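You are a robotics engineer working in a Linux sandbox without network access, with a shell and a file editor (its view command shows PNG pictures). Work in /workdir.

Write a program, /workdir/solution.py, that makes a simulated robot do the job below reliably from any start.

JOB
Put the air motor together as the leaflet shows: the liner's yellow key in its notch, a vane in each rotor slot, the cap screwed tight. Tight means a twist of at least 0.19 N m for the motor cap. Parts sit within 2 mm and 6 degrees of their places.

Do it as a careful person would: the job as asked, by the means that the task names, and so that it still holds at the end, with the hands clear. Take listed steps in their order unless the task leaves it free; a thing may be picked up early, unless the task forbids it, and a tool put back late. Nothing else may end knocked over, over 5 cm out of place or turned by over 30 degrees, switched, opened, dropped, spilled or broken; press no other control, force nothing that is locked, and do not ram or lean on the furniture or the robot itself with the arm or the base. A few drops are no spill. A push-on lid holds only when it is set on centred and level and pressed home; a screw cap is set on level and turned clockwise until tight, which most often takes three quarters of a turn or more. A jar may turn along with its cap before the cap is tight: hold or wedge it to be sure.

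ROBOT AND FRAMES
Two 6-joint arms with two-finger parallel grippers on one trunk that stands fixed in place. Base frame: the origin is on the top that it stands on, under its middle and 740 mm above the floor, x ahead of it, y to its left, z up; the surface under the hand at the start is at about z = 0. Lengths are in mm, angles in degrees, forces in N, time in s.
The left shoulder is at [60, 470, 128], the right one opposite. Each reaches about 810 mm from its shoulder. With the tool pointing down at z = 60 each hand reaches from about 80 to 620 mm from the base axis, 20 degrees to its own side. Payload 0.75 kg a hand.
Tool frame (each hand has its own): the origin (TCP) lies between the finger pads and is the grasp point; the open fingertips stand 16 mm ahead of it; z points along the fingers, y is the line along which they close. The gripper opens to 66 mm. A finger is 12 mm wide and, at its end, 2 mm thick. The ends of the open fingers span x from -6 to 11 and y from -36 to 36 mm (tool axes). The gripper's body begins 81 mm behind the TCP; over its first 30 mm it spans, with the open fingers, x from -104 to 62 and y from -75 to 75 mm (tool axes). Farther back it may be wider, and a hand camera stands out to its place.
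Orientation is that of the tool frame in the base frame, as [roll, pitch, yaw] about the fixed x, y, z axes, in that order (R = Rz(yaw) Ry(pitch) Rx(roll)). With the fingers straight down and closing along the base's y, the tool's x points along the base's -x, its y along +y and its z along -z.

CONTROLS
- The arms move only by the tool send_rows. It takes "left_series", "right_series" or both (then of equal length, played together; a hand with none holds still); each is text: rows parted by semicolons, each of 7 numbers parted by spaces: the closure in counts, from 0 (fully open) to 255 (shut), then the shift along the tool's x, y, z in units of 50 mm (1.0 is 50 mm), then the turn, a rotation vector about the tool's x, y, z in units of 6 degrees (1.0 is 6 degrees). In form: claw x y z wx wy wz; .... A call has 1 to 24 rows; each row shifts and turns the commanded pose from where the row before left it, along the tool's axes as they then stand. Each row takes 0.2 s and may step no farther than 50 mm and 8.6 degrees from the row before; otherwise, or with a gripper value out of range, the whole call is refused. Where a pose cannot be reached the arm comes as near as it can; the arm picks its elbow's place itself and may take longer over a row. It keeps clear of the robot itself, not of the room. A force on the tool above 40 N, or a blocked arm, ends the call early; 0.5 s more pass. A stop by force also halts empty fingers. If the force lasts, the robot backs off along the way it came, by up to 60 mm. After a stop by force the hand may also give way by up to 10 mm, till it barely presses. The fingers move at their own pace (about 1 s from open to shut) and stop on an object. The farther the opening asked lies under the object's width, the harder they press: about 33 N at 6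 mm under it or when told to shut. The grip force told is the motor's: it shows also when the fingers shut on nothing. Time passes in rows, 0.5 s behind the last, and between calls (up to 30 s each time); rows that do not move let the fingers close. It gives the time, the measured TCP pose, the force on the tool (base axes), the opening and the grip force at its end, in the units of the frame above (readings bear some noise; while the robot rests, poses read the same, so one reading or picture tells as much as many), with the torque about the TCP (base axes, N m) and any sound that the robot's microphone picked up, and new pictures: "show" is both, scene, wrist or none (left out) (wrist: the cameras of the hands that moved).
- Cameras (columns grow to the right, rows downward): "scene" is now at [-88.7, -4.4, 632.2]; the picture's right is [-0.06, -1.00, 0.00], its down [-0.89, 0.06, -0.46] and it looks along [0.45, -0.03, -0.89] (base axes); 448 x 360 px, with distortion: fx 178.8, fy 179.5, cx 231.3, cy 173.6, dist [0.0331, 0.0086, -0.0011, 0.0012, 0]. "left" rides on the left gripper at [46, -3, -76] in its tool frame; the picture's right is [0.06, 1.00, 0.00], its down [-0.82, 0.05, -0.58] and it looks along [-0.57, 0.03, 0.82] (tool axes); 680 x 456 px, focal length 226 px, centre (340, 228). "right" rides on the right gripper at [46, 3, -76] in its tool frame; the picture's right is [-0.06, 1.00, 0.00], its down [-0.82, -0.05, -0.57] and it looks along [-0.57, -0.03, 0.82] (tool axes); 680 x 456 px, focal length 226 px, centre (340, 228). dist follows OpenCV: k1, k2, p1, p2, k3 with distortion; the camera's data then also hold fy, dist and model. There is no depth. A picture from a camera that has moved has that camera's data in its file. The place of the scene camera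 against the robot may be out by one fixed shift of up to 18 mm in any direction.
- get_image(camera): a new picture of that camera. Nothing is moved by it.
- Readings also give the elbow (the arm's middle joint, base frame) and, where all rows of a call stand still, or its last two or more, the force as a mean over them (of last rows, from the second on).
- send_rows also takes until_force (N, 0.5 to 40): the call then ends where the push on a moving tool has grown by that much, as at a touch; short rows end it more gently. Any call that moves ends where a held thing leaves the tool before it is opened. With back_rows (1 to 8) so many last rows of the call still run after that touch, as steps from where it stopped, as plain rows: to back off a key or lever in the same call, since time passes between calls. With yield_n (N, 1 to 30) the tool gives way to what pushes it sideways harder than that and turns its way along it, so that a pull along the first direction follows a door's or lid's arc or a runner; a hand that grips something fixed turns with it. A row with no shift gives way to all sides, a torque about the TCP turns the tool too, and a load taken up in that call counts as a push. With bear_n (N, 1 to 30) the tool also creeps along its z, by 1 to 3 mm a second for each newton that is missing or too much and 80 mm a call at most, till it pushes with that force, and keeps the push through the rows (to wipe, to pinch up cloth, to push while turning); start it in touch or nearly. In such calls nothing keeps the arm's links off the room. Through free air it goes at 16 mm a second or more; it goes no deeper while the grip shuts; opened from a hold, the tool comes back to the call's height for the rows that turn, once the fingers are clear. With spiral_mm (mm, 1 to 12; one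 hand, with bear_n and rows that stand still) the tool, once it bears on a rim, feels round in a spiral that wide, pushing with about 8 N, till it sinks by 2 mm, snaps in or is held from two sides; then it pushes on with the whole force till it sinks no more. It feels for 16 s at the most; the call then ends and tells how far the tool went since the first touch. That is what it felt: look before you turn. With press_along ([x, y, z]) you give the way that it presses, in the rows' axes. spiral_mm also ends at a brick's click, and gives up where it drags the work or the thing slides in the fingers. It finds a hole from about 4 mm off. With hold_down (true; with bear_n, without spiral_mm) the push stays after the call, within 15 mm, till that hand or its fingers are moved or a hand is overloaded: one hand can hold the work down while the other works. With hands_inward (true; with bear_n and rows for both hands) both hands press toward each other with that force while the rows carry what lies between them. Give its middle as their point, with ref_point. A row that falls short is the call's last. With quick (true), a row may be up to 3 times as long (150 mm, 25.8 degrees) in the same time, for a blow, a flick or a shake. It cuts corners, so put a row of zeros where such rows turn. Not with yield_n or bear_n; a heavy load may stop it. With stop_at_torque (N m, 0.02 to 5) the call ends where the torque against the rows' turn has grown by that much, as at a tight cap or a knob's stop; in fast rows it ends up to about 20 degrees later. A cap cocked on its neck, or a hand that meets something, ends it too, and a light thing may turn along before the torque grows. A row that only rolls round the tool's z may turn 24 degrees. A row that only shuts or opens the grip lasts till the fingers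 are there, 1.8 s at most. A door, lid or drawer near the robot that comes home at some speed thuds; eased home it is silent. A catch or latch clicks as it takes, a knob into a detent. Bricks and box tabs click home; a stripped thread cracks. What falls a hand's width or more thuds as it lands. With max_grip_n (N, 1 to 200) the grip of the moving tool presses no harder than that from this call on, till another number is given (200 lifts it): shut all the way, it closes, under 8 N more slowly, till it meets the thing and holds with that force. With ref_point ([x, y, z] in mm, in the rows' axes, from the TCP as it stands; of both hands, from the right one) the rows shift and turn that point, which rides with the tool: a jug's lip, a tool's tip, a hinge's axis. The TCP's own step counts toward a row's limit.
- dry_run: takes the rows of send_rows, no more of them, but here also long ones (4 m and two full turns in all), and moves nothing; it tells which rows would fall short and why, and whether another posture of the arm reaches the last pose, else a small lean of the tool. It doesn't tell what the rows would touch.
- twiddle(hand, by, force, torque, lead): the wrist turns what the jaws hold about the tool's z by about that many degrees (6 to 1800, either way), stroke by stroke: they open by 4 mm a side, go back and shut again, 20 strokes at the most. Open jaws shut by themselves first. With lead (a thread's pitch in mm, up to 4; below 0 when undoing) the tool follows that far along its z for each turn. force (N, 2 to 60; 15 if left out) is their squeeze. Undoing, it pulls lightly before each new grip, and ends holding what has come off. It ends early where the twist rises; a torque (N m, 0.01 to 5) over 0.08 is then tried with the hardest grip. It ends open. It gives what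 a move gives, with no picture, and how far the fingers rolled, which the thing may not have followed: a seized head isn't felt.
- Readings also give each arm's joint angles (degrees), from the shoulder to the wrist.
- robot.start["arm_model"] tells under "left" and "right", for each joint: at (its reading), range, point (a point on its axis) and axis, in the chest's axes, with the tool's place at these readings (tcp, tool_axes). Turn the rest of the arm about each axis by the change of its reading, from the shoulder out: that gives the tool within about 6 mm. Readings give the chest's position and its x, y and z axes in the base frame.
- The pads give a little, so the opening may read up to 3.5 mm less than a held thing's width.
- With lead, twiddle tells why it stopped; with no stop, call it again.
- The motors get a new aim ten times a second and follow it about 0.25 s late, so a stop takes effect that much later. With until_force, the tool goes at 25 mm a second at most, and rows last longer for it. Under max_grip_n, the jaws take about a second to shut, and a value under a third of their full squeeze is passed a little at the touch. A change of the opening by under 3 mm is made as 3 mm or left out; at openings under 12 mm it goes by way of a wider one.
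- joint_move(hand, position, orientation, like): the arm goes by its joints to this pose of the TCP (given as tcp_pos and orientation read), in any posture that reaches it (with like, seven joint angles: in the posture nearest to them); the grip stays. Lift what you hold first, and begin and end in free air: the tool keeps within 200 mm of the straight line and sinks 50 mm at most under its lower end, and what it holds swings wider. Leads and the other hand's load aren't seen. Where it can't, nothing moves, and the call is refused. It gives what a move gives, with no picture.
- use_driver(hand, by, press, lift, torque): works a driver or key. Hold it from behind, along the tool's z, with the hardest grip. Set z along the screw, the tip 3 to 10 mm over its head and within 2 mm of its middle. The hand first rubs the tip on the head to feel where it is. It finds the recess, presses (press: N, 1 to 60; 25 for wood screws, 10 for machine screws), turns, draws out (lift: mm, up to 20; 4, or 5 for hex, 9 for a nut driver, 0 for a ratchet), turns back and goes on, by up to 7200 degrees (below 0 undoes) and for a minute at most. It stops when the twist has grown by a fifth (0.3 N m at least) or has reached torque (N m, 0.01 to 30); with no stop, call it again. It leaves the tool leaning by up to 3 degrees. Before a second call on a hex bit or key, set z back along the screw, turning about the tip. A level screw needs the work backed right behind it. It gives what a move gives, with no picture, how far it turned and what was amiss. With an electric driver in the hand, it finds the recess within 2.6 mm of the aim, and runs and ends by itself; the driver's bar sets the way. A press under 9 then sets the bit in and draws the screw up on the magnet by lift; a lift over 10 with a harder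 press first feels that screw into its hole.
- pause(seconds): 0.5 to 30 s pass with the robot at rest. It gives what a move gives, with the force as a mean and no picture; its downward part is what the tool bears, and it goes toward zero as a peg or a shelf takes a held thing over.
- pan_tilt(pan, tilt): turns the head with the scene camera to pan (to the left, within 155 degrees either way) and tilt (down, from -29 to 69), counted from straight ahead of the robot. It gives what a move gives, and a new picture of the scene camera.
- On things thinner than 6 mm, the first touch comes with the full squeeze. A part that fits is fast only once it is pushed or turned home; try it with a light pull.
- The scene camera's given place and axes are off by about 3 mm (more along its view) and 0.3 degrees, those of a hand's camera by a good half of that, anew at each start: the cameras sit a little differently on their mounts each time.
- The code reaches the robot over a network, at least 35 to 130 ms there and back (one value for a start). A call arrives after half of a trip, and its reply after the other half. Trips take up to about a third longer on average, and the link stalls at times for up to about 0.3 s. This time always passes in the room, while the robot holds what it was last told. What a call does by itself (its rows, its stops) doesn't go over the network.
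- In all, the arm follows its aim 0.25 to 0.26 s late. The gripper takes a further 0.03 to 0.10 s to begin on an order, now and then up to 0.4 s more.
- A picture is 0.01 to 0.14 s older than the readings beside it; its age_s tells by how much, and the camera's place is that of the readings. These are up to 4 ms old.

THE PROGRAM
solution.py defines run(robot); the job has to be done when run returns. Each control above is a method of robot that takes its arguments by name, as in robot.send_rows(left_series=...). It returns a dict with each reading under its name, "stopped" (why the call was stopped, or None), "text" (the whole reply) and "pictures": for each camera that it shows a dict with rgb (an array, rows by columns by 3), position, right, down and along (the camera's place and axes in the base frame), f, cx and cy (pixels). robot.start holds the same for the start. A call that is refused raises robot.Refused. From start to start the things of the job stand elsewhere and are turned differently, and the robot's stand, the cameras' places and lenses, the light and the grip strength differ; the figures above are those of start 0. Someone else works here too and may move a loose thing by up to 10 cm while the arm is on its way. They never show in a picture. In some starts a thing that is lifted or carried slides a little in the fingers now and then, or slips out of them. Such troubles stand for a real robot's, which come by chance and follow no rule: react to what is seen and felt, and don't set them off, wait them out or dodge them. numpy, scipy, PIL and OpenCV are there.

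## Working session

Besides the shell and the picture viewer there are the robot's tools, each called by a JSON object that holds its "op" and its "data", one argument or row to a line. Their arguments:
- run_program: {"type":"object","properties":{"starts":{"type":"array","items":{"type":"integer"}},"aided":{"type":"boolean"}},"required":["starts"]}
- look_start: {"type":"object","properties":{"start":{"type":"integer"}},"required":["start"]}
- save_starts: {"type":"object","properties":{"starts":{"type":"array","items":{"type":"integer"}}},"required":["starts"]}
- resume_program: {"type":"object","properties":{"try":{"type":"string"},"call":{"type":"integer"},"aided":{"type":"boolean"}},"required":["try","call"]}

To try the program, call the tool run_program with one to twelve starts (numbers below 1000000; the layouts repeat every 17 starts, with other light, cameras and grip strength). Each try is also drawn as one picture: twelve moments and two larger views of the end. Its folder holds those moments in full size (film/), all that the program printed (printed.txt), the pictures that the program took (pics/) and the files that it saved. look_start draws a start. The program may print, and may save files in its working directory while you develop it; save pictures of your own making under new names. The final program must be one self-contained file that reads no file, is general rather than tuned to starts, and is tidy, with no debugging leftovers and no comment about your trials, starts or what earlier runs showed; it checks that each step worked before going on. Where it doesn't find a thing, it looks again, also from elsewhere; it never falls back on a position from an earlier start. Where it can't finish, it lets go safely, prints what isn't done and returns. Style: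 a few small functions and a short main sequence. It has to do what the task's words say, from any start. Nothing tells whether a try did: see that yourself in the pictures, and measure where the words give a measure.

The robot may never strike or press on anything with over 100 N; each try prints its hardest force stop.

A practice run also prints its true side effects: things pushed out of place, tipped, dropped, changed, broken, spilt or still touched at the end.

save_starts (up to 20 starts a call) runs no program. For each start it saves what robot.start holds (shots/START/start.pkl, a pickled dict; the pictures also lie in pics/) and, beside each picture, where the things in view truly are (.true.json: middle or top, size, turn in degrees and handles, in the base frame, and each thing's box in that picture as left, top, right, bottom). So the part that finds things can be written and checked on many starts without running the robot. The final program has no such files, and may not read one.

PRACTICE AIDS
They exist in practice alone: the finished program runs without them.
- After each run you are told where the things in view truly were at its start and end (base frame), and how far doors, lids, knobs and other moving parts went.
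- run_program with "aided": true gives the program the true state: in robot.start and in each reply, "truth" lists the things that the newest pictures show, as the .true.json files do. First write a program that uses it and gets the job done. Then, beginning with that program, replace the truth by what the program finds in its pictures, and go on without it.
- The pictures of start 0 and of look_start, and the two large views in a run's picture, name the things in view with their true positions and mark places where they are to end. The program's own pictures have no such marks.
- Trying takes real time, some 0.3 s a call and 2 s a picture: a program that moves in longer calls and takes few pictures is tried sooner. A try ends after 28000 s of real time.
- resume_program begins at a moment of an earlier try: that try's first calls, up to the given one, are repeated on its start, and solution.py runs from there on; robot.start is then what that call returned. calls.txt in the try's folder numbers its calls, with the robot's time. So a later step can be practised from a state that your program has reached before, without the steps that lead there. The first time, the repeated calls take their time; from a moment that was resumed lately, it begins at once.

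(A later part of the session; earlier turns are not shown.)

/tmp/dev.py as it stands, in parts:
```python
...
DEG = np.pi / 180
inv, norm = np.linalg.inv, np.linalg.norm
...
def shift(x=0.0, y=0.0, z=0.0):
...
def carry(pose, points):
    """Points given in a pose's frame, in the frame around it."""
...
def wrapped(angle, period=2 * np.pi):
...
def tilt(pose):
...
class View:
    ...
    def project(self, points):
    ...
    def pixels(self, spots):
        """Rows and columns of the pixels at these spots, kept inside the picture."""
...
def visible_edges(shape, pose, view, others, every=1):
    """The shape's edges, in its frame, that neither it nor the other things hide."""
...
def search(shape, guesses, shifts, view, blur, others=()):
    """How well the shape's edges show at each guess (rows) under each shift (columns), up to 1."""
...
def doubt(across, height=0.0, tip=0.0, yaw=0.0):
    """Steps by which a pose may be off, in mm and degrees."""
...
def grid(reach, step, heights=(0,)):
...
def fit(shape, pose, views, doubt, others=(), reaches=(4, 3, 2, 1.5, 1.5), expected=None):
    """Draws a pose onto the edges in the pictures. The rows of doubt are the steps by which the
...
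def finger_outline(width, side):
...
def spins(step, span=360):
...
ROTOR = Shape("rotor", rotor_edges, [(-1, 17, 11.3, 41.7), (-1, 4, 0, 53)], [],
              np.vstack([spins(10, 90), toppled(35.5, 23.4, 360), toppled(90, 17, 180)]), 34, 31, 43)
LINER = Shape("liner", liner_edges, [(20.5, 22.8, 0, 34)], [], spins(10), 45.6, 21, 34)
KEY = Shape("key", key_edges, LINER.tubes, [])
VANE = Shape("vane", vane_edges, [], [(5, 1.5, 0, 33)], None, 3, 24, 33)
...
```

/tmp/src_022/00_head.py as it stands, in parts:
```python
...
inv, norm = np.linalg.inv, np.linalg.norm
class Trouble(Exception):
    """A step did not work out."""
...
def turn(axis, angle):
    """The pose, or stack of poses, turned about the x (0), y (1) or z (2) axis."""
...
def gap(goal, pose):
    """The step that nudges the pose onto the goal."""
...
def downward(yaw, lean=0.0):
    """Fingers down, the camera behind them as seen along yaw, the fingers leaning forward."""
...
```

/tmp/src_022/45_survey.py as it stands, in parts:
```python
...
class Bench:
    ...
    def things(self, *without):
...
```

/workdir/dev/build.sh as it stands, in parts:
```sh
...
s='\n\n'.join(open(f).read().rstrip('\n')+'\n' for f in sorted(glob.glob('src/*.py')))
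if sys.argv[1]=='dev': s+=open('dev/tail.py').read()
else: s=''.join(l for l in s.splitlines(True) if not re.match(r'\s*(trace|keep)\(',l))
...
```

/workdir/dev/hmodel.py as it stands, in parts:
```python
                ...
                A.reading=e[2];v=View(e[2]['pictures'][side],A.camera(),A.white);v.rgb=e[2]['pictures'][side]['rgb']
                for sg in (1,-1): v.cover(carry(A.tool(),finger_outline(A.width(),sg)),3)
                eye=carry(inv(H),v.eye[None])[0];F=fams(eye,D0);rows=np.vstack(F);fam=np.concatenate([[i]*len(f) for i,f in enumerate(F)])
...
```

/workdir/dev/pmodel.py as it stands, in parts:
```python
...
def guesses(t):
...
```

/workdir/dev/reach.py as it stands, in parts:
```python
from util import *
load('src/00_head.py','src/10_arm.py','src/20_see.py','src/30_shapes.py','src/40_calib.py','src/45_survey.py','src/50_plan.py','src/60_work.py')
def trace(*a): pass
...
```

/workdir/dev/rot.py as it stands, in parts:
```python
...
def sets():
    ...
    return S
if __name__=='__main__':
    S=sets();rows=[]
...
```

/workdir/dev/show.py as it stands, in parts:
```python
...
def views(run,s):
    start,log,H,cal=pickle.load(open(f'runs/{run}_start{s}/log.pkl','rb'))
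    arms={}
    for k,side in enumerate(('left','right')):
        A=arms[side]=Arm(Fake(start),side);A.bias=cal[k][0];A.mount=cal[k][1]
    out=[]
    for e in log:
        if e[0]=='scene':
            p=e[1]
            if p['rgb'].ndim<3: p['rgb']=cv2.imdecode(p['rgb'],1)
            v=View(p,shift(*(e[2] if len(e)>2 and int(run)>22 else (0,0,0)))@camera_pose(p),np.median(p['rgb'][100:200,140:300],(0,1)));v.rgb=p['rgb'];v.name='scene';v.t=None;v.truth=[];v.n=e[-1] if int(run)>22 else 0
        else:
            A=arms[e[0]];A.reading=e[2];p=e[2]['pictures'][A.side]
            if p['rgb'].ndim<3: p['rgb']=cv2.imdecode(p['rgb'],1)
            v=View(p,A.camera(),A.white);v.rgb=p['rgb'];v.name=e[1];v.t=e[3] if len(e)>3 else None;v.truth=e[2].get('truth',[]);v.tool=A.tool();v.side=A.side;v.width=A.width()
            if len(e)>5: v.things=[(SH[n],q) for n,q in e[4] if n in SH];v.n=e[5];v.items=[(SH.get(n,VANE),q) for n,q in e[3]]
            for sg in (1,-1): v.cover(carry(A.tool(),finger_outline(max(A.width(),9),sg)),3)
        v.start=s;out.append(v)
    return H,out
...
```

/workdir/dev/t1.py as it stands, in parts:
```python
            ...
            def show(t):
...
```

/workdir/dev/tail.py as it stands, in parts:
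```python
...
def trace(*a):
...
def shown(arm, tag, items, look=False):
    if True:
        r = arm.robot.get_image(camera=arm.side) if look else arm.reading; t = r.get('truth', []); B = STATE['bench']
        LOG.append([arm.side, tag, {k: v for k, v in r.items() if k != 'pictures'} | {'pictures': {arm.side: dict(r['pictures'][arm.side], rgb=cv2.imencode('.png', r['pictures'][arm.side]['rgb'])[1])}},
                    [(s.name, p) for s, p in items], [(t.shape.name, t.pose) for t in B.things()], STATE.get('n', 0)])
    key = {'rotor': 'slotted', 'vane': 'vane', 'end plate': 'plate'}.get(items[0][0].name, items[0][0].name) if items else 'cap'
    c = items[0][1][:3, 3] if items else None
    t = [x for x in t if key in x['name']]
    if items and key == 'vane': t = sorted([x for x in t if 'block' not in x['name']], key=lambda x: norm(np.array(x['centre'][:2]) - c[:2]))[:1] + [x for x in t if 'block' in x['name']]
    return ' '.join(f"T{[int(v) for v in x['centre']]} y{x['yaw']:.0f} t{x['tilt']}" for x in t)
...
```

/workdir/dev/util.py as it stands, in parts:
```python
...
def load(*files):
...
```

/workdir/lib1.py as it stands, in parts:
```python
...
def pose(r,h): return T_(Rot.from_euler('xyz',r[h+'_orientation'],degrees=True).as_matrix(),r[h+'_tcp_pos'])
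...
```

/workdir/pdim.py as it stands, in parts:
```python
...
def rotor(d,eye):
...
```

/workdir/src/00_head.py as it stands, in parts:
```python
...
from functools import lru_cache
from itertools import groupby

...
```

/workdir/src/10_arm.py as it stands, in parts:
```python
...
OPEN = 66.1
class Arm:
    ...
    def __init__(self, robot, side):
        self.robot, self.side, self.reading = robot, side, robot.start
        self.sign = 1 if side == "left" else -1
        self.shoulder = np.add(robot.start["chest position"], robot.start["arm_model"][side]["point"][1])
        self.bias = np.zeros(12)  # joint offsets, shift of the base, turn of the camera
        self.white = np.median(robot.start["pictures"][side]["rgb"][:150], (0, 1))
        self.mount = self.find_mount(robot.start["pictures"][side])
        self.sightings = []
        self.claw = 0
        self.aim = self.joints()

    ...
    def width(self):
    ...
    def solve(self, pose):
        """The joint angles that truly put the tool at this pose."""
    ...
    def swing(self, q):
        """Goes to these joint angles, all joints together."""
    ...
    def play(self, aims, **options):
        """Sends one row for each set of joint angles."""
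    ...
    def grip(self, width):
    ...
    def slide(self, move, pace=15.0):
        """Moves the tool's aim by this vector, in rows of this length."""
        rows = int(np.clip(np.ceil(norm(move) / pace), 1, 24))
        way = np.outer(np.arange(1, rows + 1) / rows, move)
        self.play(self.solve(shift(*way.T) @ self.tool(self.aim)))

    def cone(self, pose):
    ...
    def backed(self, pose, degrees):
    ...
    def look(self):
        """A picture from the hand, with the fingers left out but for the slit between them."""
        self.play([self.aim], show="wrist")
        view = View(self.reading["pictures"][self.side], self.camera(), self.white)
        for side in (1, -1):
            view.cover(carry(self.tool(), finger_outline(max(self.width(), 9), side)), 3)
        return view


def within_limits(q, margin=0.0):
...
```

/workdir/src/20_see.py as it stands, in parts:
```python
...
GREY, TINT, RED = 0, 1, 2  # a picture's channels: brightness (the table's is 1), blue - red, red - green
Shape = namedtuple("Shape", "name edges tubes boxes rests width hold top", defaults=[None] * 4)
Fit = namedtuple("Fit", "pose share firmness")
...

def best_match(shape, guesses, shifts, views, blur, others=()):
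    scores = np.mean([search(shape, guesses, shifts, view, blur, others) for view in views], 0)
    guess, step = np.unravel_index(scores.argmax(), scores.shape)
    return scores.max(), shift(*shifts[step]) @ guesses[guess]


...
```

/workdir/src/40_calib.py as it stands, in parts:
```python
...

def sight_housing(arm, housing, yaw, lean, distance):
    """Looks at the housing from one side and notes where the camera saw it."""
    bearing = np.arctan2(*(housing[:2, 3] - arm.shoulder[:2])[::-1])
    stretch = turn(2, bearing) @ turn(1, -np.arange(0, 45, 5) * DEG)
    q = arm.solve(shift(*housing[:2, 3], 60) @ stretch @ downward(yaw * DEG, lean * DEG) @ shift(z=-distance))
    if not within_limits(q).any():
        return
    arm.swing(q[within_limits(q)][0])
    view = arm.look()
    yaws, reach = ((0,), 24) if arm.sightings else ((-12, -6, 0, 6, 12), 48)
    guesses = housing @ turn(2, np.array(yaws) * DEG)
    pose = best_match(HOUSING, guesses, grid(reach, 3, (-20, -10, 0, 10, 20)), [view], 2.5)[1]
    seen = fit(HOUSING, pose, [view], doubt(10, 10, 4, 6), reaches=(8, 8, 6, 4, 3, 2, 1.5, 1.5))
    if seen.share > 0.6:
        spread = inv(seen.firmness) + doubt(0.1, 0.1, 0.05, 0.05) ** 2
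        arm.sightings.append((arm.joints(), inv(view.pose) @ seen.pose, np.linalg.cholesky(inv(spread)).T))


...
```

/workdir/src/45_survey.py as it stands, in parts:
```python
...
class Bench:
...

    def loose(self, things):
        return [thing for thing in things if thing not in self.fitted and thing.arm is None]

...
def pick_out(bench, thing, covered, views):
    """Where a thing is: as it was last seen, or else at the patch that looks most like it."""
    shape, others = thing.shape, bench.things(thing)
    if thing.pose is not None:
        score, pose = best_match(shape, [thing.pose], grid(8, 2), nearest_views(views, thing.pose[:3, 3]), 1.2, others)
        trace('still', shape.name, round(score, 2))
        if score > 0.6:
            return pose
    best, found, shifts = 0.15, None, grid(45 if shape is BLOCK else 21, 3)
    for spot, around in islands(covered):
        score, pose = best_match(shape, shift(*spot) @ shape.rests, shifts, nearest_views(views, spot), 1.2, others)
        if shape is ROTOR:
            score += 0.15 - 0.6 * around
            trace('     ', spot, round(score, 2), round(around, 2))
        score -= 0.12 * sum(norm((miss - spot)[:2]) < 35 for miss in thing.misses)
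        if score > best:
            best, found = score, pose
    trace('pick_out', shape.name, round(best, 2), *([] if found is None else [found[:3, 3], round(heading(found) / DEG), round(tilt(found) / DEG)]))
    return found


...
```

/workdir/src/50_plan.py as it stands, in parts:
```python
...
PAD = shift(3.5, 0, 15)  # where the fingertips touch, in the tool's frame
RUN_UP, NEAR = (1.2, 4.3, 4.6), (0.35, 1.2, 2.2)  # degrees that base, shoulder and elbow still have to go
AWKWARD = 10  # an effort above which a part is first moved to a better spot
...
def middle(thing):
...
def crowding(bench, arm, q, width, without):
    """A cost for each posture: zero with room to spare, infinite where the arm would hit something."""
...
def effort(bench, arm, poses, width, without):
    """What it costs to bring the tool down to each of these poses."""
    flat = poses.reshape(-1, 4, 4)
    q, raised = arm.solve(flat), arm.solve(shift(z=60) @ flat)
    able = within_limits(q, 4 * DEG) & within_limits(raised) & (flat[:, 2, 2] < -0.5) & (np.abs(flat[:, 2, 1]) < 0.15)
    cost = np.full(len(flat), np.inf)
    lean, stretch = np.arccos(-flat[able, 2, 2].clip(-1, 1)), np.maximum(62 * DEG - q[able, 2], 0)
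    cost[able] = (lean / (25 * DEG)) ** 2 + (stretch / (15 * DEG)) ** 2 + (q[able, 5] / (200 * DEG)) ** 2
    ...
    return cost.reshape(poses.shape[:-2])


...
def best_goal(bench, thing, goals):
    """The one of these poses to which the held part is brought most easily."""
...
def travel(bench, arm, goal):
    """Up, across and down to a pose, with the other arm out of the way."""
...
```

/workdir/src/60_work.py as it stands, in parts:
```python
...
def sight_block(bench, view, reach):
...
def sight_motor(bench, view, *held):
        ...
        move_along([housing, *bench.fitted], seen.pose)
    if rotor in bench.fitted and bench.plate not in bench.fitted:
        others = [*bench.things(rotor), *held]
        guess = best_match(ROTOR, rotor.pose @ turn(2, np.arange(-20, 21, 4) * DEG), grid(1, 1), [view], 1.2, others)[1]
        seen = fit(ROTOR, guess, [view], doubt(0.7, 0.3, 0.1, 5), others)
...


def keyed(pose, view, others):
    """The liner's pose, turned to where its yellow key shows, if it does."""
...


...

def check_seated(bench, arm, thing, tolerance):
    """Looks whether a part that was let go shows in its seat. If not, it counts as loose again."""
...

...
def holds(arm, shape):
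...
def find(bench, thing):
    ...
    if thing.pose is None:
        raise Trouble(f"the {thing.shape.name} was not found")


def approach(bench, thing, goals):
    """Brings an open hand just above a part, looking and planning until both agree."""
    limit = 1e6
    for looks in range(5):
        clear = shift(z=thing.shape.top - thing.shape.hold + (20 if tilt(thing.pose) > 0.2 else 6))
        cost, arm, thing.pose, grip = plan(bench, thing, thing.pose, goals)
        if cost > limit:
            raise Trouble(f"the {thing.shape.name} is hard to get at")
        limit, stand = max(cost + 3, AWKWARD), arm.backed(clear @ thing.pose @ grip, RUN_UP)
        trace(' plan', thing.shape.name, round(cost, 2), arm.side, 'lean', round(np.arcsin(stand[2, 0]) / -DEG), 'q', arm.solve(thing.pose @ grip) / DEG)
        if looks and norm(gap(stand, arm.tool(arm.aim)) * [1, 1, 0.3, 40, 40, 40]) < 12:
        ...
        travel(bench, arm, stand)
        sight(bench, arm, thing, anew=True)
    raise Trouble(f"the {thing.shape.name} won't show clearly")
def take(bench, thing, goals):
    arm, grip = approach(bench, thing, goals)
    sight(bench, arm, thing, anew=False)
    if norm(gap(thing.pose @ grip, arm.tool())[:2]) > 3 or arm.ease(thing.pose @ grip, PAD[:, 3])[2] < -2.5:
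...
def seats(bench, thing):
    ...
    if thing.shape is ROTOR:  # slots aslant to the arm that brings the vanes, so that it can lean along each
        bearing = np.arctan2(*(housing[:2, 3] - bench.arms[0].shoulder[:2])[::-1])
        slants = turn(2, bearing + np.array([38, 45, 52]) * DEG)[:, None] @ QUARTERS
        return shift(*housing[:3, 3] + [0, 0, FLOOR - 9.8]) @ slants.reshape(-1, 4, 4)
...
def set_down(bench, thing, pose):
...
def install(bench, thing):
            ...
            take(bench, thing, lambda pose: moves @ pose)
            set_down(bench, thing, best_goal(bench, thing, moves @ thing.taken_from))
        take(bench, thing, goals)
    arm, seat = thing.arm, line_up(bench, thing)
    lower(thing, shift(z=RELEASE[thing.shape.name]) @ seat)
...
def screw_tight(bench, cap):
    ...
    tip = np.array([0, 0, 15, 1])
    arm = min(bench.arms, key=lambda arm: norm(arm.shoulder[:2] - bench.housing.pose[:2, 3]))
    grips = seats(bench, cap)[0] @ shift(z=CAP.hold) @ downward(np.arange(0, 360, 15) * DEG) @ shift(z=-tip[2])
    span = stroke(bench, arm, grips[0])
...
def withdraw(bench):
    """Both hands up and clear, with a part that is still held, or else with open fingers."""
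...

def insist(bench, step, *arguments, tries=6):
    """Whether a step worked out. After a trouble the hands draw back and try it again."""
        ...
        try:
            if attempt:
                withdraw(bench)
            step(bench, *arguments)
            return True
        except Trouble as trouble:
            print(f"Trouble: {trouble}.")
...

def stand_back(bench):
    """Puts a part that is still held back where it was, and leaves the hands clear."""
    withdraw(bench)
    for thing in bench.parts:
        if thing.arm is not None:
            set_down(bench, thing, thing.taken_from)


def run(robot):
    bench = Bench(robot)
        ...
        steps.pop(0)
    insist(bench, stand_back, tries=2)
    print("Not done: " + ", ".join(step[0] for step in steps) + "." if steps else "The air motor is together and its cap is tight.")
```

View /workdir/view/a.png

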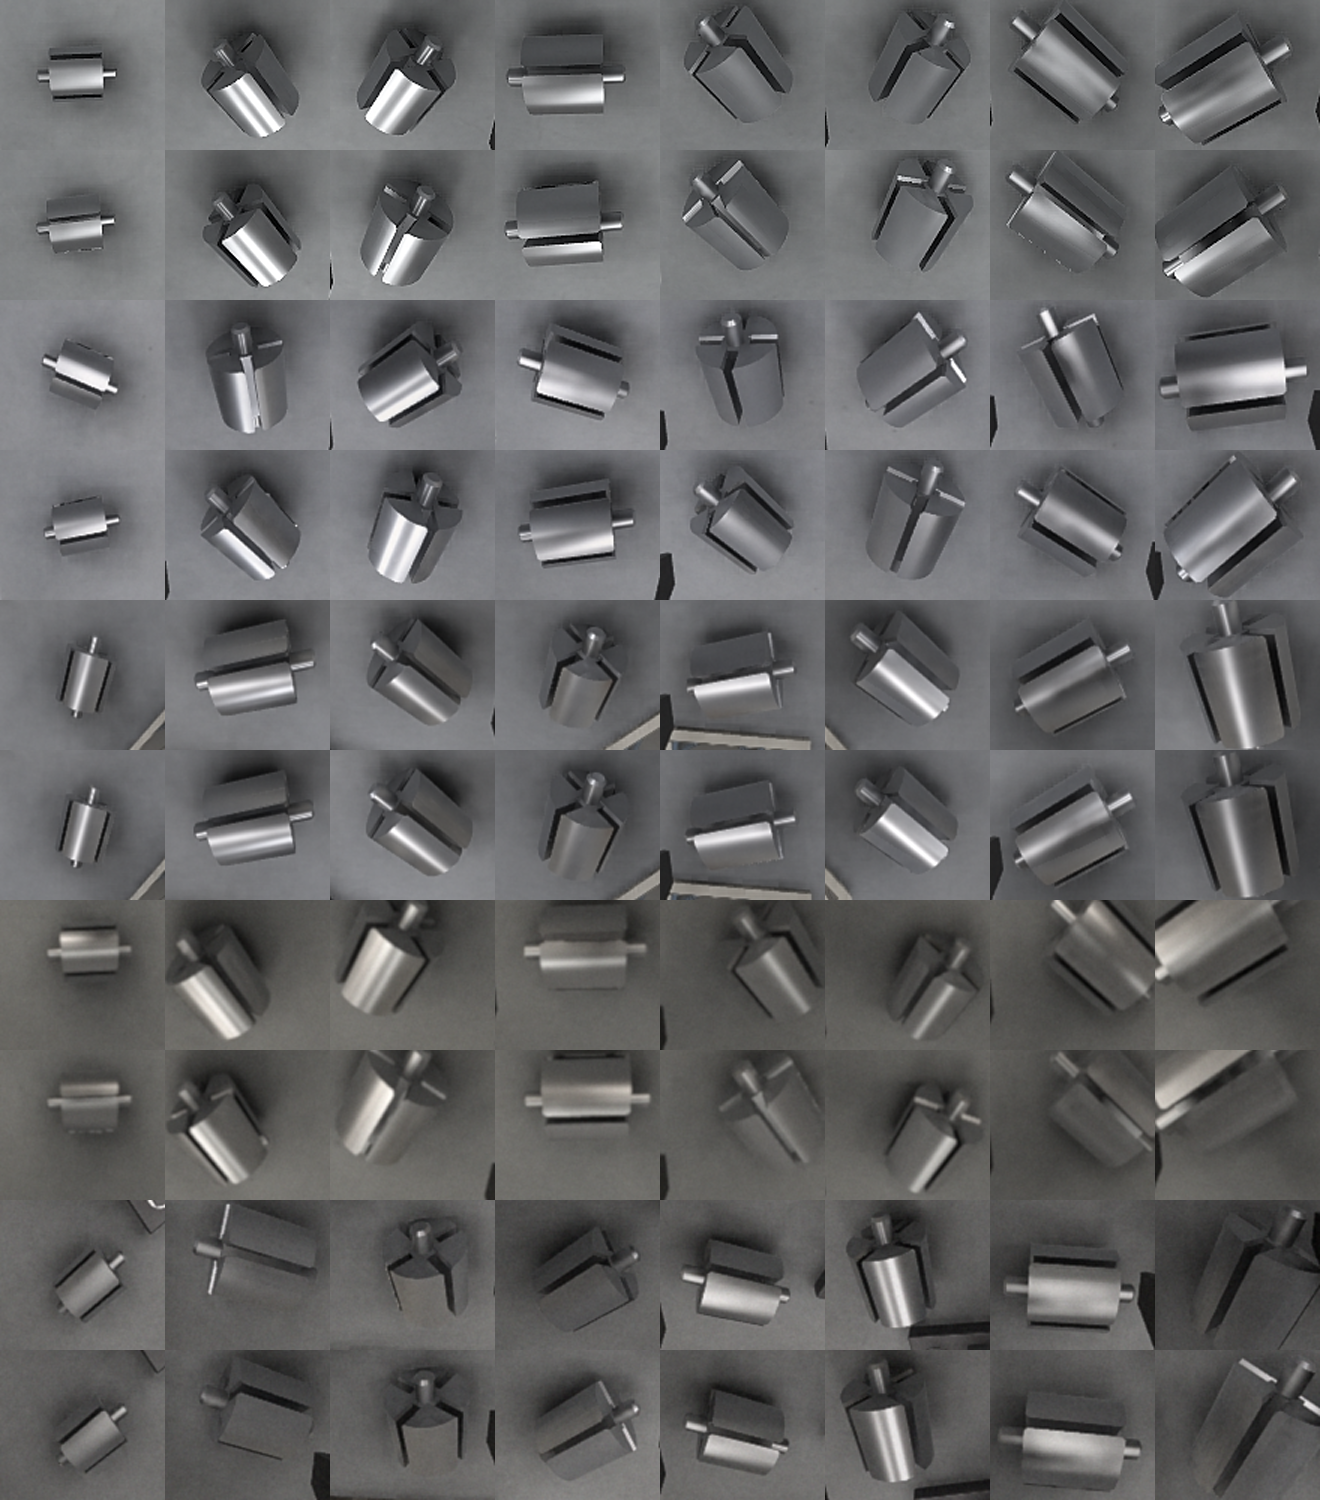

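```bash
cd /workdir; cat > dev/rot2.py <<'E'
from rot import *
def search2(shape, guesses, shifts, view, blur, others=(),c=0.1):
    slopes, scores = view.slopes(blur), []
    for guess in guesses:
        rows = visible_edges(shape, guess, view, others, 2)
        points = carry(guess, rows[:, :3])
        normals = view.normals(points, rows[:, 3:6] @ guess[:3, :3].T)[1]
        at = view.pixels(view.project(points + shifts[:, None]))
        slope = slopes[(*at, rows[:, 6].astype(int))]
        across = (slope * normals).sum(-1)
        match = np.where(rows[:, 7] == 0, 2 * across ** 2 - (slope ** 2).sum(-1), across * rows[:, 7])
        scores.append([match.sum(1) / (0.7 * view.free[at].sum(1) + 0.3 * len(rows) + 1),(match-c).sum(1)/80])
    return np.array(scores)
def err(p,T):
    c=(p@[0,0,26.5,1])[:3]-T['centre'];az=np.degrees(np.arctan2(p[1,2],p[0,2]))
    return c[:2],(wrapped(az-T['yaw']-90,180) if T['tilt']>10 else 0),tilt(p)/DEG
if __name__=='__main__':
  S=sets();rng=np.random.default_rng(0);res=defaultdict(list)
  for k,V in S.items():
    if k in((22,2),(22,3),(22,4)): continue
    T=V[4].T;V={v.j:v for v in V if norm(np.subtract(v.T['centre'],T['centre']))<1.5}
    c=np.array(T['centre'])*[1,1,0]+np.r_[rng.uniform(-8,8,2),0]
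    G=shift(*c)@ROTOR.rests;sh=grid(22,2);t0=time.time()
    sc={j:search2(ROTOR,G,sh,V[j],1.5) for j in V if j in(1,2,3,4,5,6)}
    out=[]
    for js in((6,),(2,3,4),(1,3,5),(2,4)):
        js=[j for j in js if j in sc]
        for m in(0,1):
            s=np.mean([sc[j][:,m] for j in js],0);g,st=np.unravel_index(s.argmax(),s.shape);p=shift(*sh[st])@G[g]
            f=fit(ROTOR,p,[V[j] for j in js],doubt(3,1,3 if tilt(p)>.2 else .3,8));e=err(f.pose,T)
            ok=norm(e[0])<13 and abs(e[1])<6 and abs(e[2]-T['tilt'])<6
            res[len(res)*0,tuple(js) if 0 else len(out)].append(ok);out.append(f"{'ok' if ok else 'XX'} {s.max():.2f}/{f.share:.2f}")
    print(k,T['tilt'],' | '.join(out),e[0].round(0),round(e[1]),round(time.time()-t0,1))
  print([sum(r) for r in res.values()],len(res[0,0]))
E
python3 dev/rot2.py
```

```text
(18, 0) 90 ok 0.39/0.51 | ok 0.46/0.51 | ok 0.33/0.66 | ok 0.35/0.66 | ok 0.31/0.63 | ok 0.31/0.63 | ok 0.38/0.68 | ok 0.44/0.68 [-7.  0.] 0 11.7
(18, 1) 90 ok 0.40/0.70 | ok 0.47/0.70 | ok 0.37/0.69 | ok 0.40/0.69 | ok 0.36/0.75 | ok 0.38/0.75 | ok 0.32/0.67 | ok 0.35/0.67 [-6.  0.] 0 12.2
(18, 2) 90 ok 0.31/0.43 | XX 0.30/0.31 | ok 0.28/0.51 | ok 0.23/0.56 | ok 0.31/0.64 | ok 0.32/0.64 | ok 0.25/0.63 | ok 0.22/0.33 [-6. -1.] 2 12.0
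(18, 3) 90 ok 0.29/0.68 | ok 0.29/0.68 | ok 0.31/0.62 | ok 0.31/0.43 | ok 0.38/0.70 | ok 0.42/0.72 | ok 0.28/0.34 | ok 0.28/0.34 [-7. -0.] 0 11.9
(18, 4) 90 XX 0.29/0.35 | XX 0.26/0.35 | ok 0.26/0.50 | ok 0.24/0.50 | ok 0.20/0.69 | ok 0.15/0.69 | ok 0.29/0.57 | ok 0.29/0.57 [-7.  0.] 0 12.2
(20, 0) 0 ok 0.36/0.76 | ok 0.39/0.76 | ok 0.53/0.85 | ok 0.65/0.85 | ok 0.53/0.86 | ok 0.65/0.86 | ok 0.53/0.85 | ok 0.63/0.85 [-2.  0.] 0 12.3
(20, 1) 90 ok 0.34/0.59 | ok 0.38/0.59 | ok 0.41/0.81 | ok 0.48/0.81 | ok 0.33/0.67 | ok 0.35/0.67 | ok 0.42/0.85 | ok 0.50/0.85 [-2. -0.] 1 12.3
(20, 2) 90 XX 0.31/0.24 | ok 0.29/0.70 | ok 0.42/0.78 | ok 0.46/0.78 | ok 0.32/0.71 | ok 0.29/0.71 | ok 0.43/0.81 | ok 0.50/0.81 [-2.  0.] 0 12.3
(20, 3) 90 ok 0.27/0.29 | XX 0.26/0.29 | ok 0.36/0.77 | ok 0.40/0.77 | ok 0.33/0.78 | ok 0.34/0.78 | ok 0.38/0.65 | ok 0.43/0.65 [-1.  0.] 1 11.6
(20, 4) 90 ok 0.35/0.76 | ok 0.39/0.76 | ok 0.39/0.75 | ok 0.43/0.75 | ok 0.39/0.75 | ok 0.44/0.75 | ok 0.42/0.79 | ok 0.48/0.79 [-2. -1.] 1 12.0
(22, 0) 90 ok 0.40/0.51 | ok 0.46/0.51 | ok 0.30/0.71 | ok 0.29/0.71 | ok 0.31/0.58 | ok 0.32/0.58 | ok 0.25/0.67 | ok 0.21/0.67 [ 2. -1.] -1 12.6
(22, 1) 90 ok 0.33/0.62 | ok 0.37/0.62 | ok 0.38/0.71 | ok 0.41/0.71 | ok 0.30/0.73 | ok 0.29/0.73 | ok 0.31/0.67 | ok 0.30/0.67 [ 2. -1.] -1 11.8
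(29, 0) 0 XX 0.40/0.59 | XX 0.45/0.59 | XX 0.46/0.69 | XX 0.52/0.69 | XX 0.51/0.74 | XX 0.59/0.74 | XX 0.54/0.82 | XX 0.61/0.82 [-11.   7.] 0 12.1
(29, 1) 90 XX 0.37/0.38 | XX 0.42/0.38 | XX 0.42/0.51 | XX 0.49/0.51 | XX 0.25/0.47 | XX 0.21/0.47 | XX 0.45/0.71 | XX 0.53/0.71 [-13.   6.] 1 11.7
(29, 2) 90 XX 0.32/0.25 | XX 0.26/0.25 | XX 0.15/0.35 | XX 0.07/0.35 | ok 0.27/0.39 | ok 0.26/0.39 | XX 0.15/0.26 | XX 0.07/0.26 [-13.   6.] 3 13.4
(29, 3) 90 XX 0.24/0.36 | XX 0.20/0.36 | XX 0.22/0.36 | XX 0.17/0.36 | XX 0.32/0.45 | XX 0.33/0.45 | ok 0.22/0.27 | XX 0.16/0.51 [-13.   6.] 1 14.2
(29, 4) 90 XX 0.33/0.36 | XX 0.31/0.36 | XX 0.18/0.40 | XX 0.12/0.40 | ok 0.32/0.44 | ok 0.31/0.44 | XX 0.18/0.22 | XX 0.11/0.22 [ 3. -3.] 89 14.1
(33, 0) 90 ok 0.44/0.47 | ok 0.40/0.47 | ok 0.32/0.70 | ok 0.33/0.70 | ok 0.38/0.62 | ok 0.42/0.62 | ok 0.34/0.67 | ok 0.36/0.67 [1. 6.] 1 14.6
(33, 1) 90 ok 0.59/0.87 | ok 0.77/0.87 | ok 0.36/0.80 | ok 0.41/0.80 | ok 0.33/0.75 | ok 0.36/0.75 | ok 0.39/0.71 | ok 0.46/0.71 [0. 6.] 1 13.6
(33, 2) 90 XX 0.32/0.36 | XX 0.29/0.30 | ok 0.37/0.74 | ok 0.38/0.74 | ok 0.31/0.72 | ok 0.30/0.72 | ok 0.40/0.73 | ok 0.42/0.73 [1. 7.] 1 15.4
(33, 3) 90 ok 0.38/0.76 | ok 0.39/0.76 | ok 0.42/0.76 | ok 0.46/0.76 | ok 0.30/0.59 | ok 0.28/0.59 | ok 0.42/0.71 | ok 0.47/0.71 [0. 7.] 1 14.7
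(33, 4) 90 XX 0.26/0.27 | XX 0.21/0.27 | ok 0.26/0.73 | ok 0.24/0.73 | ok 0.24/0.59 | ok 0.21/0.59 | ok 0.25/0.73 | ok 0.24/0.53 [0. 6.] -2 13.9
(25, 0) 0 ok 0.41/0.65 | ok 0.46/0.65 | ok 0.48/0.83 | ok 0.57/0.83 | ok 0.43/0.80 | ok 0.53/0.80 | ok 0.51/0.82 | ok 0.59/0.82 [-0.  3.] 0 13.4
(25, 1) 90 ok 0.32/0.46 | ok 0.35/0.46 | ok 0.34/0.75 | ok 0.35/0.75 | ok 0.33/0.80 | ok 0.32/0.80 | ok 0.37/0.75 | ok 0.40/0.75 [1. 3.] 0 14.1
(25, 2) 90 ok 0.29/0.39 | XX 0.28/0.42 | ok 0.32/0.73 | ok 0.34/0.73 | ok 0.32/0.72 | ok 0.35/0.72 | ok 0.28/0.63 | ok 0.27/0.63 [-0.  3.] 0 14.0
(25, 3) 90 XX 0.33/0.48 | ok 0.33/0.74 | ok 0.36/0.71 | ok 0.36/0.71 | ok 0.31/0.73 | ok 0.30/0.73 | ok 0.33/0.68 | ok 0.34/0.68 [0. 3.] 1 13.6
(25, 4) 90 XX 0.29/0.46 | XX 0.27/0.60 | ok 0.33/0.74 | ok 0.33/0.75 | ok 0.28/0.68 | ok 0.29/0.68 | ok 0.29/0.70 | ok 0.26/0.70 [1. 3.] 1 14.2
[np.int64(16), np.int64(15), np.int64(22), np.int64(22), np.int64(24), np.int64(24), np.int64(23), np.int64(22)] 27
```

```bash
cd /workdir; cat > dev/rot3.py <<'E'
from rot2 import *
def locate(shape,guesses,shifts,views,scores,K=6,others=()):
    fits=[]
    for g in np.argsort(-scores.max(1))[:K]:
        p=shift(*shifts[scores[g].argmax()])@guesses[g]
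        fits.append(fit(shape,p,views,doubt(3,1,2 if tilt(p)>.2 else .3,10),others,reaches=(6,5,4,3,2,1.5,1.5)))
    return fits
S=sets();rng=np.random.default_rng(0);res=defaultdict(list);blur=float(sys.argv[1])
OFF={18:(-7,0),20:(-2,0),22:(2,-1),29:(-13,6),33:(0,6),25:(0,3)}
for k,V in S.items():
    if k in((22,2),(22,3),(22,4)): continue
    T=V[4].T;V={v.j:v for v in V if norm(np.subtract(v.T['centre'],T['centre']))<1.5}
    c=np.array(T['centre'])*[1,1,0]+np.r_[rng.uniform(-12,12,2)+OFF[k[0]],0]
    G=shift(*c)@ROTOR.rests;sh=grid(24,2);t0=time.time()
    sc={j:search(ROTOR,G,sh,V[j],blur) for j in V if j in(1,2,3,4,5,6)}
    out=[]
    for js in((6,),(2,3,4),(1,3,5),(2,4)):
        js=[j for j in js if j in sc]
        F=locate(ROTOR,G,sh,[V[j] for j in js],np.mean([sc[j] for j in js],0))
        def good(f): e=err(f.pose,T);return norm(e[0]-OFF[k[0]])<3.5 and abs(e[1])<5 and abs(e[2]-T['tilt'])<5
        f=max(F,key=lambda f:f.share);res[len(out)].append(good(f))
        out.append(f"{'ok' if good(f) else 'XX'} {f.share:.2f} ({max([g.share for g in F if not good(g)],default=0):.2f})")
        if js==[2,3,4]: best=f
    fin=[round(fit(ROTOR,best.pose,[V[j]],doubt(3,1,1,4),reaches=(6,4,3,2,1.5,1.5)).share,2) for j in(0,6,7) if j in V]
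    print(k,T['tilt'],' | '.join(out),*fin)
print([int(sum(r)) for r in res.values()],len(res[0]))
E
(python3 dev/rot3.py 2.5 > /tmp/a.txt &  python3 dev/rot3.py 1.5 > /tmp/b.txt; wait); cat /tmp/a.txt; grep XX /tmp/b.txt; tail -1 /tmp/b.txt
```

```text
(18, 0) 90 ok 0.70 (0.31) | ok 0.68 (0.39) | ok 0.64 (0.00) | ok 0.70 (0.42) 0.67 0.73
(18, 1) 90 ok 0.63 (0.50) | ok 0.69 (0.44) | ok 0.75 (0.44) | ok 0.67 (0.42) 0.78 0.69 0.67
(18, 2) 90 ok 0.70 (0.33) | ok 0.65 (0.31) | ok 0.68 (0.46) | ok 0.66 (0.26) 0.8 0.76 0.62
(18, 3) 90 ok 0.54 (0.38) | ok 0.66 (0.39) | ok 0.72 (0.39) | ok 0.59 (0.42) 0.69 0.72 0.72
(18, 4) 90 ok 0.51 (0.38) | ok 0.53 (0.37) | ok 0.69 (0.31) | ok 0.59 (0.44) 0.77 0.6 0.77
(20, 0) 0 ok 0.78 (0.40) | ok 0.86 (0.33) | ok 0.87 (0.26) | ok 0.86 (0.35) 0.76 0.78 0.77
(20, 1) 90 ok 0.62 (0.31) | ok 0.79 (0.37) | ok 0.68 (0.26) | ok 0.85 (0.34) 0.77 0.65 0.65
(20, 2) 90 ok 0.72 (0.26) | ok 0.78 (0.23) | ok 0.71 (0.38) | ok 0.83 (0.37) 0.7 0.71 0.66
(20, 3) 90 ok 0.42 (0.38) | ok 0.81 (0.00) | ok 0.78 (0.37) | ok 0.81 (0.33) 0.75 0.69 0.62
(20, 4) 90 ok 0.75 (0.43) | ok 0.74 (0.33) | ok 0.75 (0.36) | ok 0.79 (0.27) 0.73 0.75 0.59
(22, 0) 90 ok 0.57 (0.53) | ok 0.71 (0.43) | ok 0.75 (0.35) | ok 0.68 (0.24) 0.74 0.69
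(22, 1) 90 XX 0.26 (0.26) | ok 0.71 (0.34) | ok 0.74 (0.42) | ok 0.66 (0.26) 0.62 0.61 0.71
(29, 0) 0 ok 0.59 (0.26) | ok 0.70 (0.22) | ok 0.73 (0.25) | ok 0.81 (0.24) 0.79 0.6 0.63
(29, 1) 90 ok 0.40 (0.30) | ok 0.54 (0.27) | ok 0.61 (0.32) | ok 0.72 (0.29) 0.57 0.55 0.69
(29, 2) 90 XX 0.37 (0.37) | ok 0.36 (0.16) | ok 0.48 (0.29) | XX 0.21 (0.21) 0.59 0.43 0.66
(29, 3) 90 XX 0.34 (0.34) | ok 0.48 (0.40) | ok 0.48 (0.28) | ok 0.38 (0.24) 0.58 0.36 0.6
(29, 4) 90 ok 0.48 (0.35) | ok 0.45 (0.23) | ok 0.57 (0.36) | ok 0.32 (0.23) 0.57 0.54 0.61
(33, 0) 90 ok 0.53 (0.28) | ok 0.72 (0.36) | ok 0.64 (0.40) | ok 0.71 (0.37) 0.62 0.72 0.63
(33, 1) 90 ok 0.87 (0.52) | ok 0.80 (0.37) | ok 0.76 (0.36) | ok 0.73 (0.36) 0.66 0.87
(33, 2) 90 ok 0.71 (0.30) | ok 0.74 (0.39) | ok 0.71 (0.34) | ok 0.72 (0.36) 0.69 0.67
(33, 3) 90 ok 0.76 (0.50) | ok 0.77 (0.49) | ok 0.61 (0.37) | ok 0.76 (0.40) 0.72 0.77
(33, 4) 90 ok 0.64 (0.28) | ok 0.75 (0.31) | ok 0.72 (0.31) | ok 0.71 (0.35) 0.61 0.63 0.66
(25, 0) 0 ok 0.71 (0.37) | ok 0.83 (0.26) | ok 0.81 (0.26) | ok 0.83 (0.31) 0.77 0.7 0.72
(25, 1) 90 XX 0.40 (0.40) | ok 0.77 (0.35) | ok 0.80 (0.34) | ok 0.77 (0.36) 0.68 0.58 0.58
(25, 2) 90 XX 0.61 (0.61) | ok 0.75 (0.35) | ok 0.74 (0.30) | ok 0.65 (0.41) 0.63 0.6 0.64
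(25, 3) 90 XX 0.48 (0.48) | ok 0.75 (0.42) | ok 0.73 (0.36) | ok 0.73 (0.33) 0.7 0.75 0.46
(25, 4) 90 XX 0.56 (0.56) | ok 0.74 (0.32) | ok 0.71 (0.27) | ok 0.71 (0.40) 0.71 0.61 0.67
[20, 27, 27, 26] 27
(29, 2) 90 ok 0.42 (0.37) | ok 0.36 (0.20) | ok 0.48 (0.29) | XX 0.21 (0.21) 0.59 0.43 0.66
(29, 4) 90 ok 0.48 (0.42) | ok 0.45 (0.00) | ok 0.57 (0.36) | XX 0.24 (0.24) 0.57 0.54 0.61
(25, 2) 90 XX 0.61 (0.61) | ok 0.75 (0.43) | ok 0.74 (0.30) | ok 0.65 (0.41) 0.63 0.6 0.61
(25, 3) 90 XX 0.48 (0.48) | ok 0.75 (0.30) | ok 0.73 (0.36) | ok 0.73 (0.33) 0.7 0.75 0.46
(25, 4) 90 XX 0.56 (0.56) | ok 0.74 (0.32) | ok 0.71 (0.27) | ok 0.71 (0.40) 0.71 0.61 0.67
[24, 27, 27, 25] 27
```

```bash
cd /workdir; python3 - <<'E'
import pickle
st=pickle.load(open('shots/0/start.pkl','rb'));print(st['arm_model']['left']['range'])
def sub(f,a,b):
    s=open(f).read(); assert s.count(a)==1,(f,a,s.count(a)); open(f,'w').write(s.replace(a,b))
sub('src/10_arm.py','''        """A picture from the hand, with the fingers left out but for the slit between them."""''','''        """A picture from the hand, with the fingers left out."""''')
sub('src/10_arm.py','finger_outline(max(self.width(), 9), side)','finger_outline(self.width(), side)')
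sub('dev/show.py','finger_outline(max(A.width(),9),sg)','finger_outline(A.width(),sg)')
sub('src/10_arm.py','''        """Moves the tool's aim by this vector, in rows of this length."""''','''        """Moves the tool's aim by this vector, or as far as it reaches, in rows of this length."""''')
sub('src/10_arm.py','''        self.play(self.solve(shift(*way.T) @ self.tool(self.aim)))
''','''        aims = self.solve(shift(*way.T) @ self.tool(self.aim))
        self.play([*takewhile(lambda q: within_limits(q, -2 * DEG), aims)] or [self.aim])
''')
sub('src/00_head.py','import groupby','import groupby, takewhile')
sub('src/20_see.py','''def best_match(shape, guesses, shifts, views, blur, others=()):
    scores = np.mean([search(shape, guesses, shifts, view, blur, others) for view in views], 0)
    guess, step = np.unravel_index(scores.argmax(), scores.shape)
    return scores.max(), shift(*shifts[step]) @ guesses[guess]
''','''def matches(shape, guesses, shifts, views, blur, others=()):
    """The score and pose of each guess at its best shift, the best first."""
    scores = np.mean([search(shape, guesses, shifts, view, blur, others) for view in views], 0)
    return [(scores[k].max(), shift(*shifts[scores[k].argmax()]) @ guesses[k]) for k in np.argsort(-scores.max(1))]


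def best_match(*arguments):
    return matches(*arguments)[0]
''')
sub('src/40_calib.py','''def sight_housing(arm, housing, yaw, lean, distance):
    """Looks at the housing from one side and notes where the camera saw it."""
    bearing = np.arctan2(*(housing[:2, 3] - arm.shoulder[:2])[::-1])
    stretch = turn(2, bearing) @ turn(1, -np.arange(0, 45, 5) * DEG)
    q = arm.solve(shift(*housing[:2, 3], 60) @ stretch @ downward(yaw * DEG, lean * DEG) @ shift(z=-distance))
    if not within_limits(q).any():
        return
    arm.swing(q[within_limits(q)][0])
''','''def bearing(arm, point):
    return np.arctan2(point[1] - arm.shoulder[1], point[0] - arm.shoulder[0])


def viewpoints(arm, point, yaw, lean, distance):
    """Joint angles for looking at a point from one side, with the hand ever more stretched out."""
    stretch = turn(2, bearing(arm, point)) @ turn(1, -np.arange(0, 45, 5) * DEG)
    q = arm.solve(shift(*point) @ stretch @ downward(yaw * DEG, lean * DEG) @ shift(z=-distance))
    return q[within_limits(q)]


def sight_housing(arm, housing, *side):
    """Looks at the housing from one side and notes where the camera saw it."""
    q = viewpoints(arm, [*housing[:2, 3], 60], *side)
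    if not len(q):
        return
    arm.swing(q[0])
''')
sub('src/45_survey.py','''    best, found, shifts = 0.15, None,''','''    best, found, shifts = 0 if shape is ROTOR else 0.15, None,''')
sub('src/45_survey.py','''    def loose(self, things):''','''    def nearest_arm(self, point):
        return min(self.arms, key=lambda arm: norm(arm.shoulder[:2] - point[:2]))

    def loose(self, things):''')
sub('src/50_plan.py','''np.maximum(62 * DEG - q[able, 2], 0)''','''np.maximum(62 * DEG - (q + raised)[able, 2] / 2, 0)''')
s=open('src/60_work.py').read()
a=s.index('def keyed(');b=s.index('def check_seated(')
s=s[:a]+'''def accept(thing, seen, least):
    """Takes a sighting for the part's pose, or else counts the part as missing."""
    if seen.share < least:
        thing.misses.append(middle(thing))
        thing.pose = None
        raise Trouble(f"the {thing.shape.name} is not where it was")
    thing.pose = seen.pose


def look_around(bench, spot):
    """Close pictures of a spot on the table from three sides."""
    arm, views = bench.nearest_arm(spot), []
    arm.grip(OPEN)
    for yaw in (0, -110, 110, 55, -55):
        q = viewpoints(arm, spot + [0, 0, 20], yaw, 20, 95)
        q = q[crowding(bench, arm, q, OPEN, []) < 2]
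        if len(q) and len(views) < 3:
            travel(bench, arm, arm.tool(q[0]))
            views.append(arm.look())
            trace('  around', yaw, shown(arm, 'around', []))
    return views


def inspect(bench, thing):
    """Finds out how a loose part stands or lies."""
    shape, others, views = thing.shape, bench.things(thing), look_around(bench, middle(thing))
    if not views:
        return
    guesses = [thing.pose, *shift(*middle(thing)) @ shape.rests]
    guesses = [pose for _, pose in matches(shape, guesses, grid(24, 2), views, 2.0, others)[:6]]
    if shape is LINER:
        guesses.append(best_match(KEY, guesses[0] @ spins(3), grid(2, 1), views, 1.2, others)[1])
    fits = [fit(shape, guess, views, doubt(3, 1, 2 if tilt(guess) > 0.2 else 0.3, 10), others, FAR_FIT) for guess in guesses]
    seen = max(fits, key=lambda seen: seen.share)
    trace('  inspect', shape.name, np.array([f.share for f in fits]), gap(seen.pose, thing.pose) * U, 'tilt', round(tilt(seen.pose) / DEG), shown(bench.nearest_arm(middle(thing)), 'inspect', [(shape, seen.pose)], look=True))
    accept(thing, seen, 0.35)


def sight(bench, arm, thing, reach):
    """Finds out where this hand sees a loose part, within that reach of where it is expected."""
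    view, shape, others = arm.look(), thing.shape, bench.things(thing)
    if shape is VANE:
        sight_block(bench, view, 2 * reach)
    guess = best_match(shape, [thing.pose], grid(reach, 0.75), [view], 1.2, others)[1]
    spread = doubt(1, 0.4, 0.5, 0.5) if shape is VANE else doubt(3, 1, 1.5 if tilt(guess) > 0.2 else 0.3, 5)
    seen = fit(shape, guess, [view], spread, others)
    trace('  sight', shape.name, round(seen.share, 2), gap(seen.pose, thing.pose) * U, shown(arm, 'sight', [(shape, seen.pose)]))
    accept(thing, seen, 0.38)


def sight_held(bench, thing):
    """Finds out how the part sits in the fingers, in which it may have slid or swivelled."""
    arm, shape, others = thing.arm, thing.shape, bench.things()
    view, tool = arm.look(), arm.tool()
    if not holds(arm, shape):
        raise Trouble(f"the {shape.name} has slipped out")
    steps = [1, 0.5, 1, 0, 0, 0] if shape is VANE else [1.5, 0.5, 1.5, 0.6 * DEG, 3 * DEG, 2 * DEG]
    spread = np.diag(steps) @ np.kron(np.eye(2), tool[:3, :3].T)
    seen = fit(shape, tool @ thing.held, [view], spread, others)
    if shape is not VANE:  # a vane shows edge-on, which tells no more than where its end is
        slips = tool @ PAD @ turn(1, np.arange(-24, 25, 4) * DEG) @ inv(PAD) @ thing.held
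        guess = best_match(shape, slips, grid(8, 1)[:, [0, 2, 1]] @ tool[:3, :3].T, [view], 1.5, others)[1]
        slipped = fit(shape, guess, [view], spread, others)
        seen = slipped if slipped.share > seen.share + 0.08 else seen
    trace('  held', shape.name, round(seen.share, 2), gap(inv(tool) @ seen.pose, thing.held) * U, 'w', arm.width(), shown(arm, 'held', [(shape, seen.pose)]))
    if shape is not VANE and seen.share < 0.3:
        raise Trouble(f"the {shape.name} can't be made out in the fingers")
    thing.held, thing.pose = inv(tool) @ seen.pose, seen.pose
    return view


'''+s[b:]
open('src/60_work.py','w').write(s)
f='src/60_work.py'
sub(f,'''    if rotor in bench.fitted and bench.plate not in bench.fitted:
        others = [*bench.things(rotor), *held]
        guess = best_match(ROTOR, rotor.pose @ turn(2, np.arange(-20, 21, 4) * DEG),''','''    if rotor in bench.fitted and bench.plate not in (*bench.fitted, *held):
        others, steps = [*bench.things(rotor), *held], 11 if len(bench.fitted) == 1 else 5
        guess = best_match(ROTOR, rotor.pose @ turn(2, np.arange(-steps, steps + 1) * 4 * DEG),''')
sub(f,'''        raise Trouble(f"the {thing.shape.name} was not found")
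''','''        raise Trouble(f"the {thing.shape.name} was not found")
    if thing.shape is not VANE:
        inspect(bench, thing)
''')
sub(f,'sight(bench, arm, thing, anew=True)','sight(bench, arm, thing, 6)')
sub(f,'sight(bench, arm, thing, anew=False)','sight(bench, arm, thing, 2)')
sub(f,'''            set_down(bench, thing, best_goal(bench, thing, moves @ thing.taken_from))
''','''            set_down(bench, thing, best_goal(bench, thing, moves @ thing.taken_from))
            inspect(bench, thing)
''')
sub(f,'''    limit = 1e6
    for looks in range(5):''','''    for looks in range(5):''')
sub(f,'''        if cost > limit:
            raise Trouble(f"the {thing.shape.name} is hard to get at")
        limit, stand = max(cost + 3, AWKWARD), arm.backed(clear @ thing.pose @ grip, RUN_UP)
''','''        if arm is None:
            raise Trouble(f"no hand can get at the {thing.shape.name}")
        stand = arm.backed(clear @ thing.pose @ grip, RUN_UP)
''')
sub(f,'''        bearing = np.arctan2(*(housing[:2, 3] - bench.arms[0].shoulder[:2])[::-1])
        slants = turn(2, bearing + np.array''','''        slants = turn(2, bearing(bench.arms[0], housing[:, 3]) + np.array''')
sub(f,'''    arm = min(bench.arms, key=lambda arm: norm(arm.shoulder[:2] - bench.housing.pose[:2, 3]))
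''','''    arm = bench.nearest_arm(bench.housing.pose[:, 3])
''')
sub(f,'''            if attempt:
                withdraw(bench)
''','''            if attempt:
                withdraw(bench)
            if attempt in (2, 4):
                put_back(bench, [bench.rotor, bench.liner, bench.plate, bench.cap])
''')
sub(f,'''def stand_back(bench):
    """Puts a part that is still held back where it was, and leaves the hands clear."""
    withdraw(bench)
    for thing in bench.parts:
        if thing.arm is not None:
            set_down(bench, thing, thing.taken_from)


''','')
sub(f,'''def insist(''','''def put_back(bench, things):
    """Sets down, where it came from, whichever of these things is still held."""
    for thing in things:
        if thing.arm is not None:
            set_down(bench, thing, thing.taken_from)


def insist(''')
sub(f,'''    insist(bench, stand_back, tries=2)
''','''    if steps:
        insist(bench, withdraw, tries=2)
        insist(bench, put_back, bench.parts, tries=2)
''')
sub('src/20_see.py','''Shape = namedtuple''','''FAR_FIT = 6, 5, 4, 3, 2, 1.5, 1.5  # how far off, in pixels, edges are sought in each round of a fit
Shape = namedtuple''')
s=open('dev/tail.py').read()
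s=s.replace("if items else 'cap'","if items else 'zzz'")
open('dev/tail.py','w').write(s)
E
dev/build.sh dev; python3 dev/reach.py | awk '{print}' | cut -c1-120
```

```text
[[-175.0, 175.0], [-104.0, 70.0], [0.0, 0.0], [2.0, 178.0], [-175.0, 175.0], [-105.0, 126.0], [-175.0, 175.0]]
1349 lines
0 [342. -52.] 0.5r0 1.1r10 3.3l25 3.1l25 4.2l25 2.3l20 0.5r0 0.6r5 1.4
1 [338.  52.] 0.5l0 2.0l-10 0.7l0 0.7l0 0.6l0 0.6l0 2.0r20 2.0r20 1.3
2 [286.   0.] 1.3r15 1.3r5 3.1l15 0.9l5 0.7l0 0.9l5 0.6r5 0.6r5 0.8
3 [286.  -4.] 0.6l5 3.9l10 0.9l5 0.9l5 0.7l5 0.7l5 0.6r5 0.6r5 0.7
4 [ 190. -100.] 0.5r0 0.7r0 1.4r-5 2.0l15 2.6l20 2.7l20 0.6r0 1.9r0 1.4
5 [186.  52.] 0.5l0 1.0r10 1.2l10 0.7l0 0.7l0 0.7l0 0.6l5 1.4l-10 0.6
6 [286. -44.] 1.2l10 2.8r10 1.4l10 1.7l15 1.9l15 2.3l15 0.5r0 0.5r0 1.5
7 [342. -56.] 2.1l20 1.2r0 1.8r15 2.6l20 4.6l30 3.4l25 0.5r0 0.9r10 1.4
8 [142.   0.] 0.5l0 1.2r0 0.7l0 1.7l0 0.7l-5 1.6l0 0.5r0 0.5r0 0.6
9 [246.   0.] 0.6r0 0.8l0 0.6l0 0.6l0 0.7l0 0.6l5 0.5r0 0.6r0 0.7
10 [230.   0.] 0.5l0 1.7l0 0.7l0 0.7l0 0.7l0 0.7l0 0.9l-5 0.5r0 0.6
11 [234.  48.] 0.5l0 1.6r10 0.7l0 0.7l0 0.7l0 0.8l0 0.9r10 0.9l10 1.0
12 [238.   0.] 0.5l0 4.6l0 0.7l0 0.6l0 0.6l0 0.6l0 0.5r0 0.5r0 0.6
13 [338.  48.] 0.5l0 1.2l10 0.7l5 0.6l0 0.7l0 0.6l0 1.9r20 1.9r20 0.9
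14 [242.  56.] 0.5l0 2.9r25 0.8l5 0.7l0 0.7l0 0.7l0 1.2r10 1.2l10 1.2
15 [242. -96.] 1.2r15 0.7r5 4.8r-25 3.1r20 4.4l30 2.4l20 0.8r0 0.5r0 1.3
16 [294. -96.] [relay 0.7r [ 132. -216.    0.]] 7.2l45 0.6r0 5.9l35 4.2l30 4.7l30 3.2l25 0.5r0 0.5r0 7.9
```

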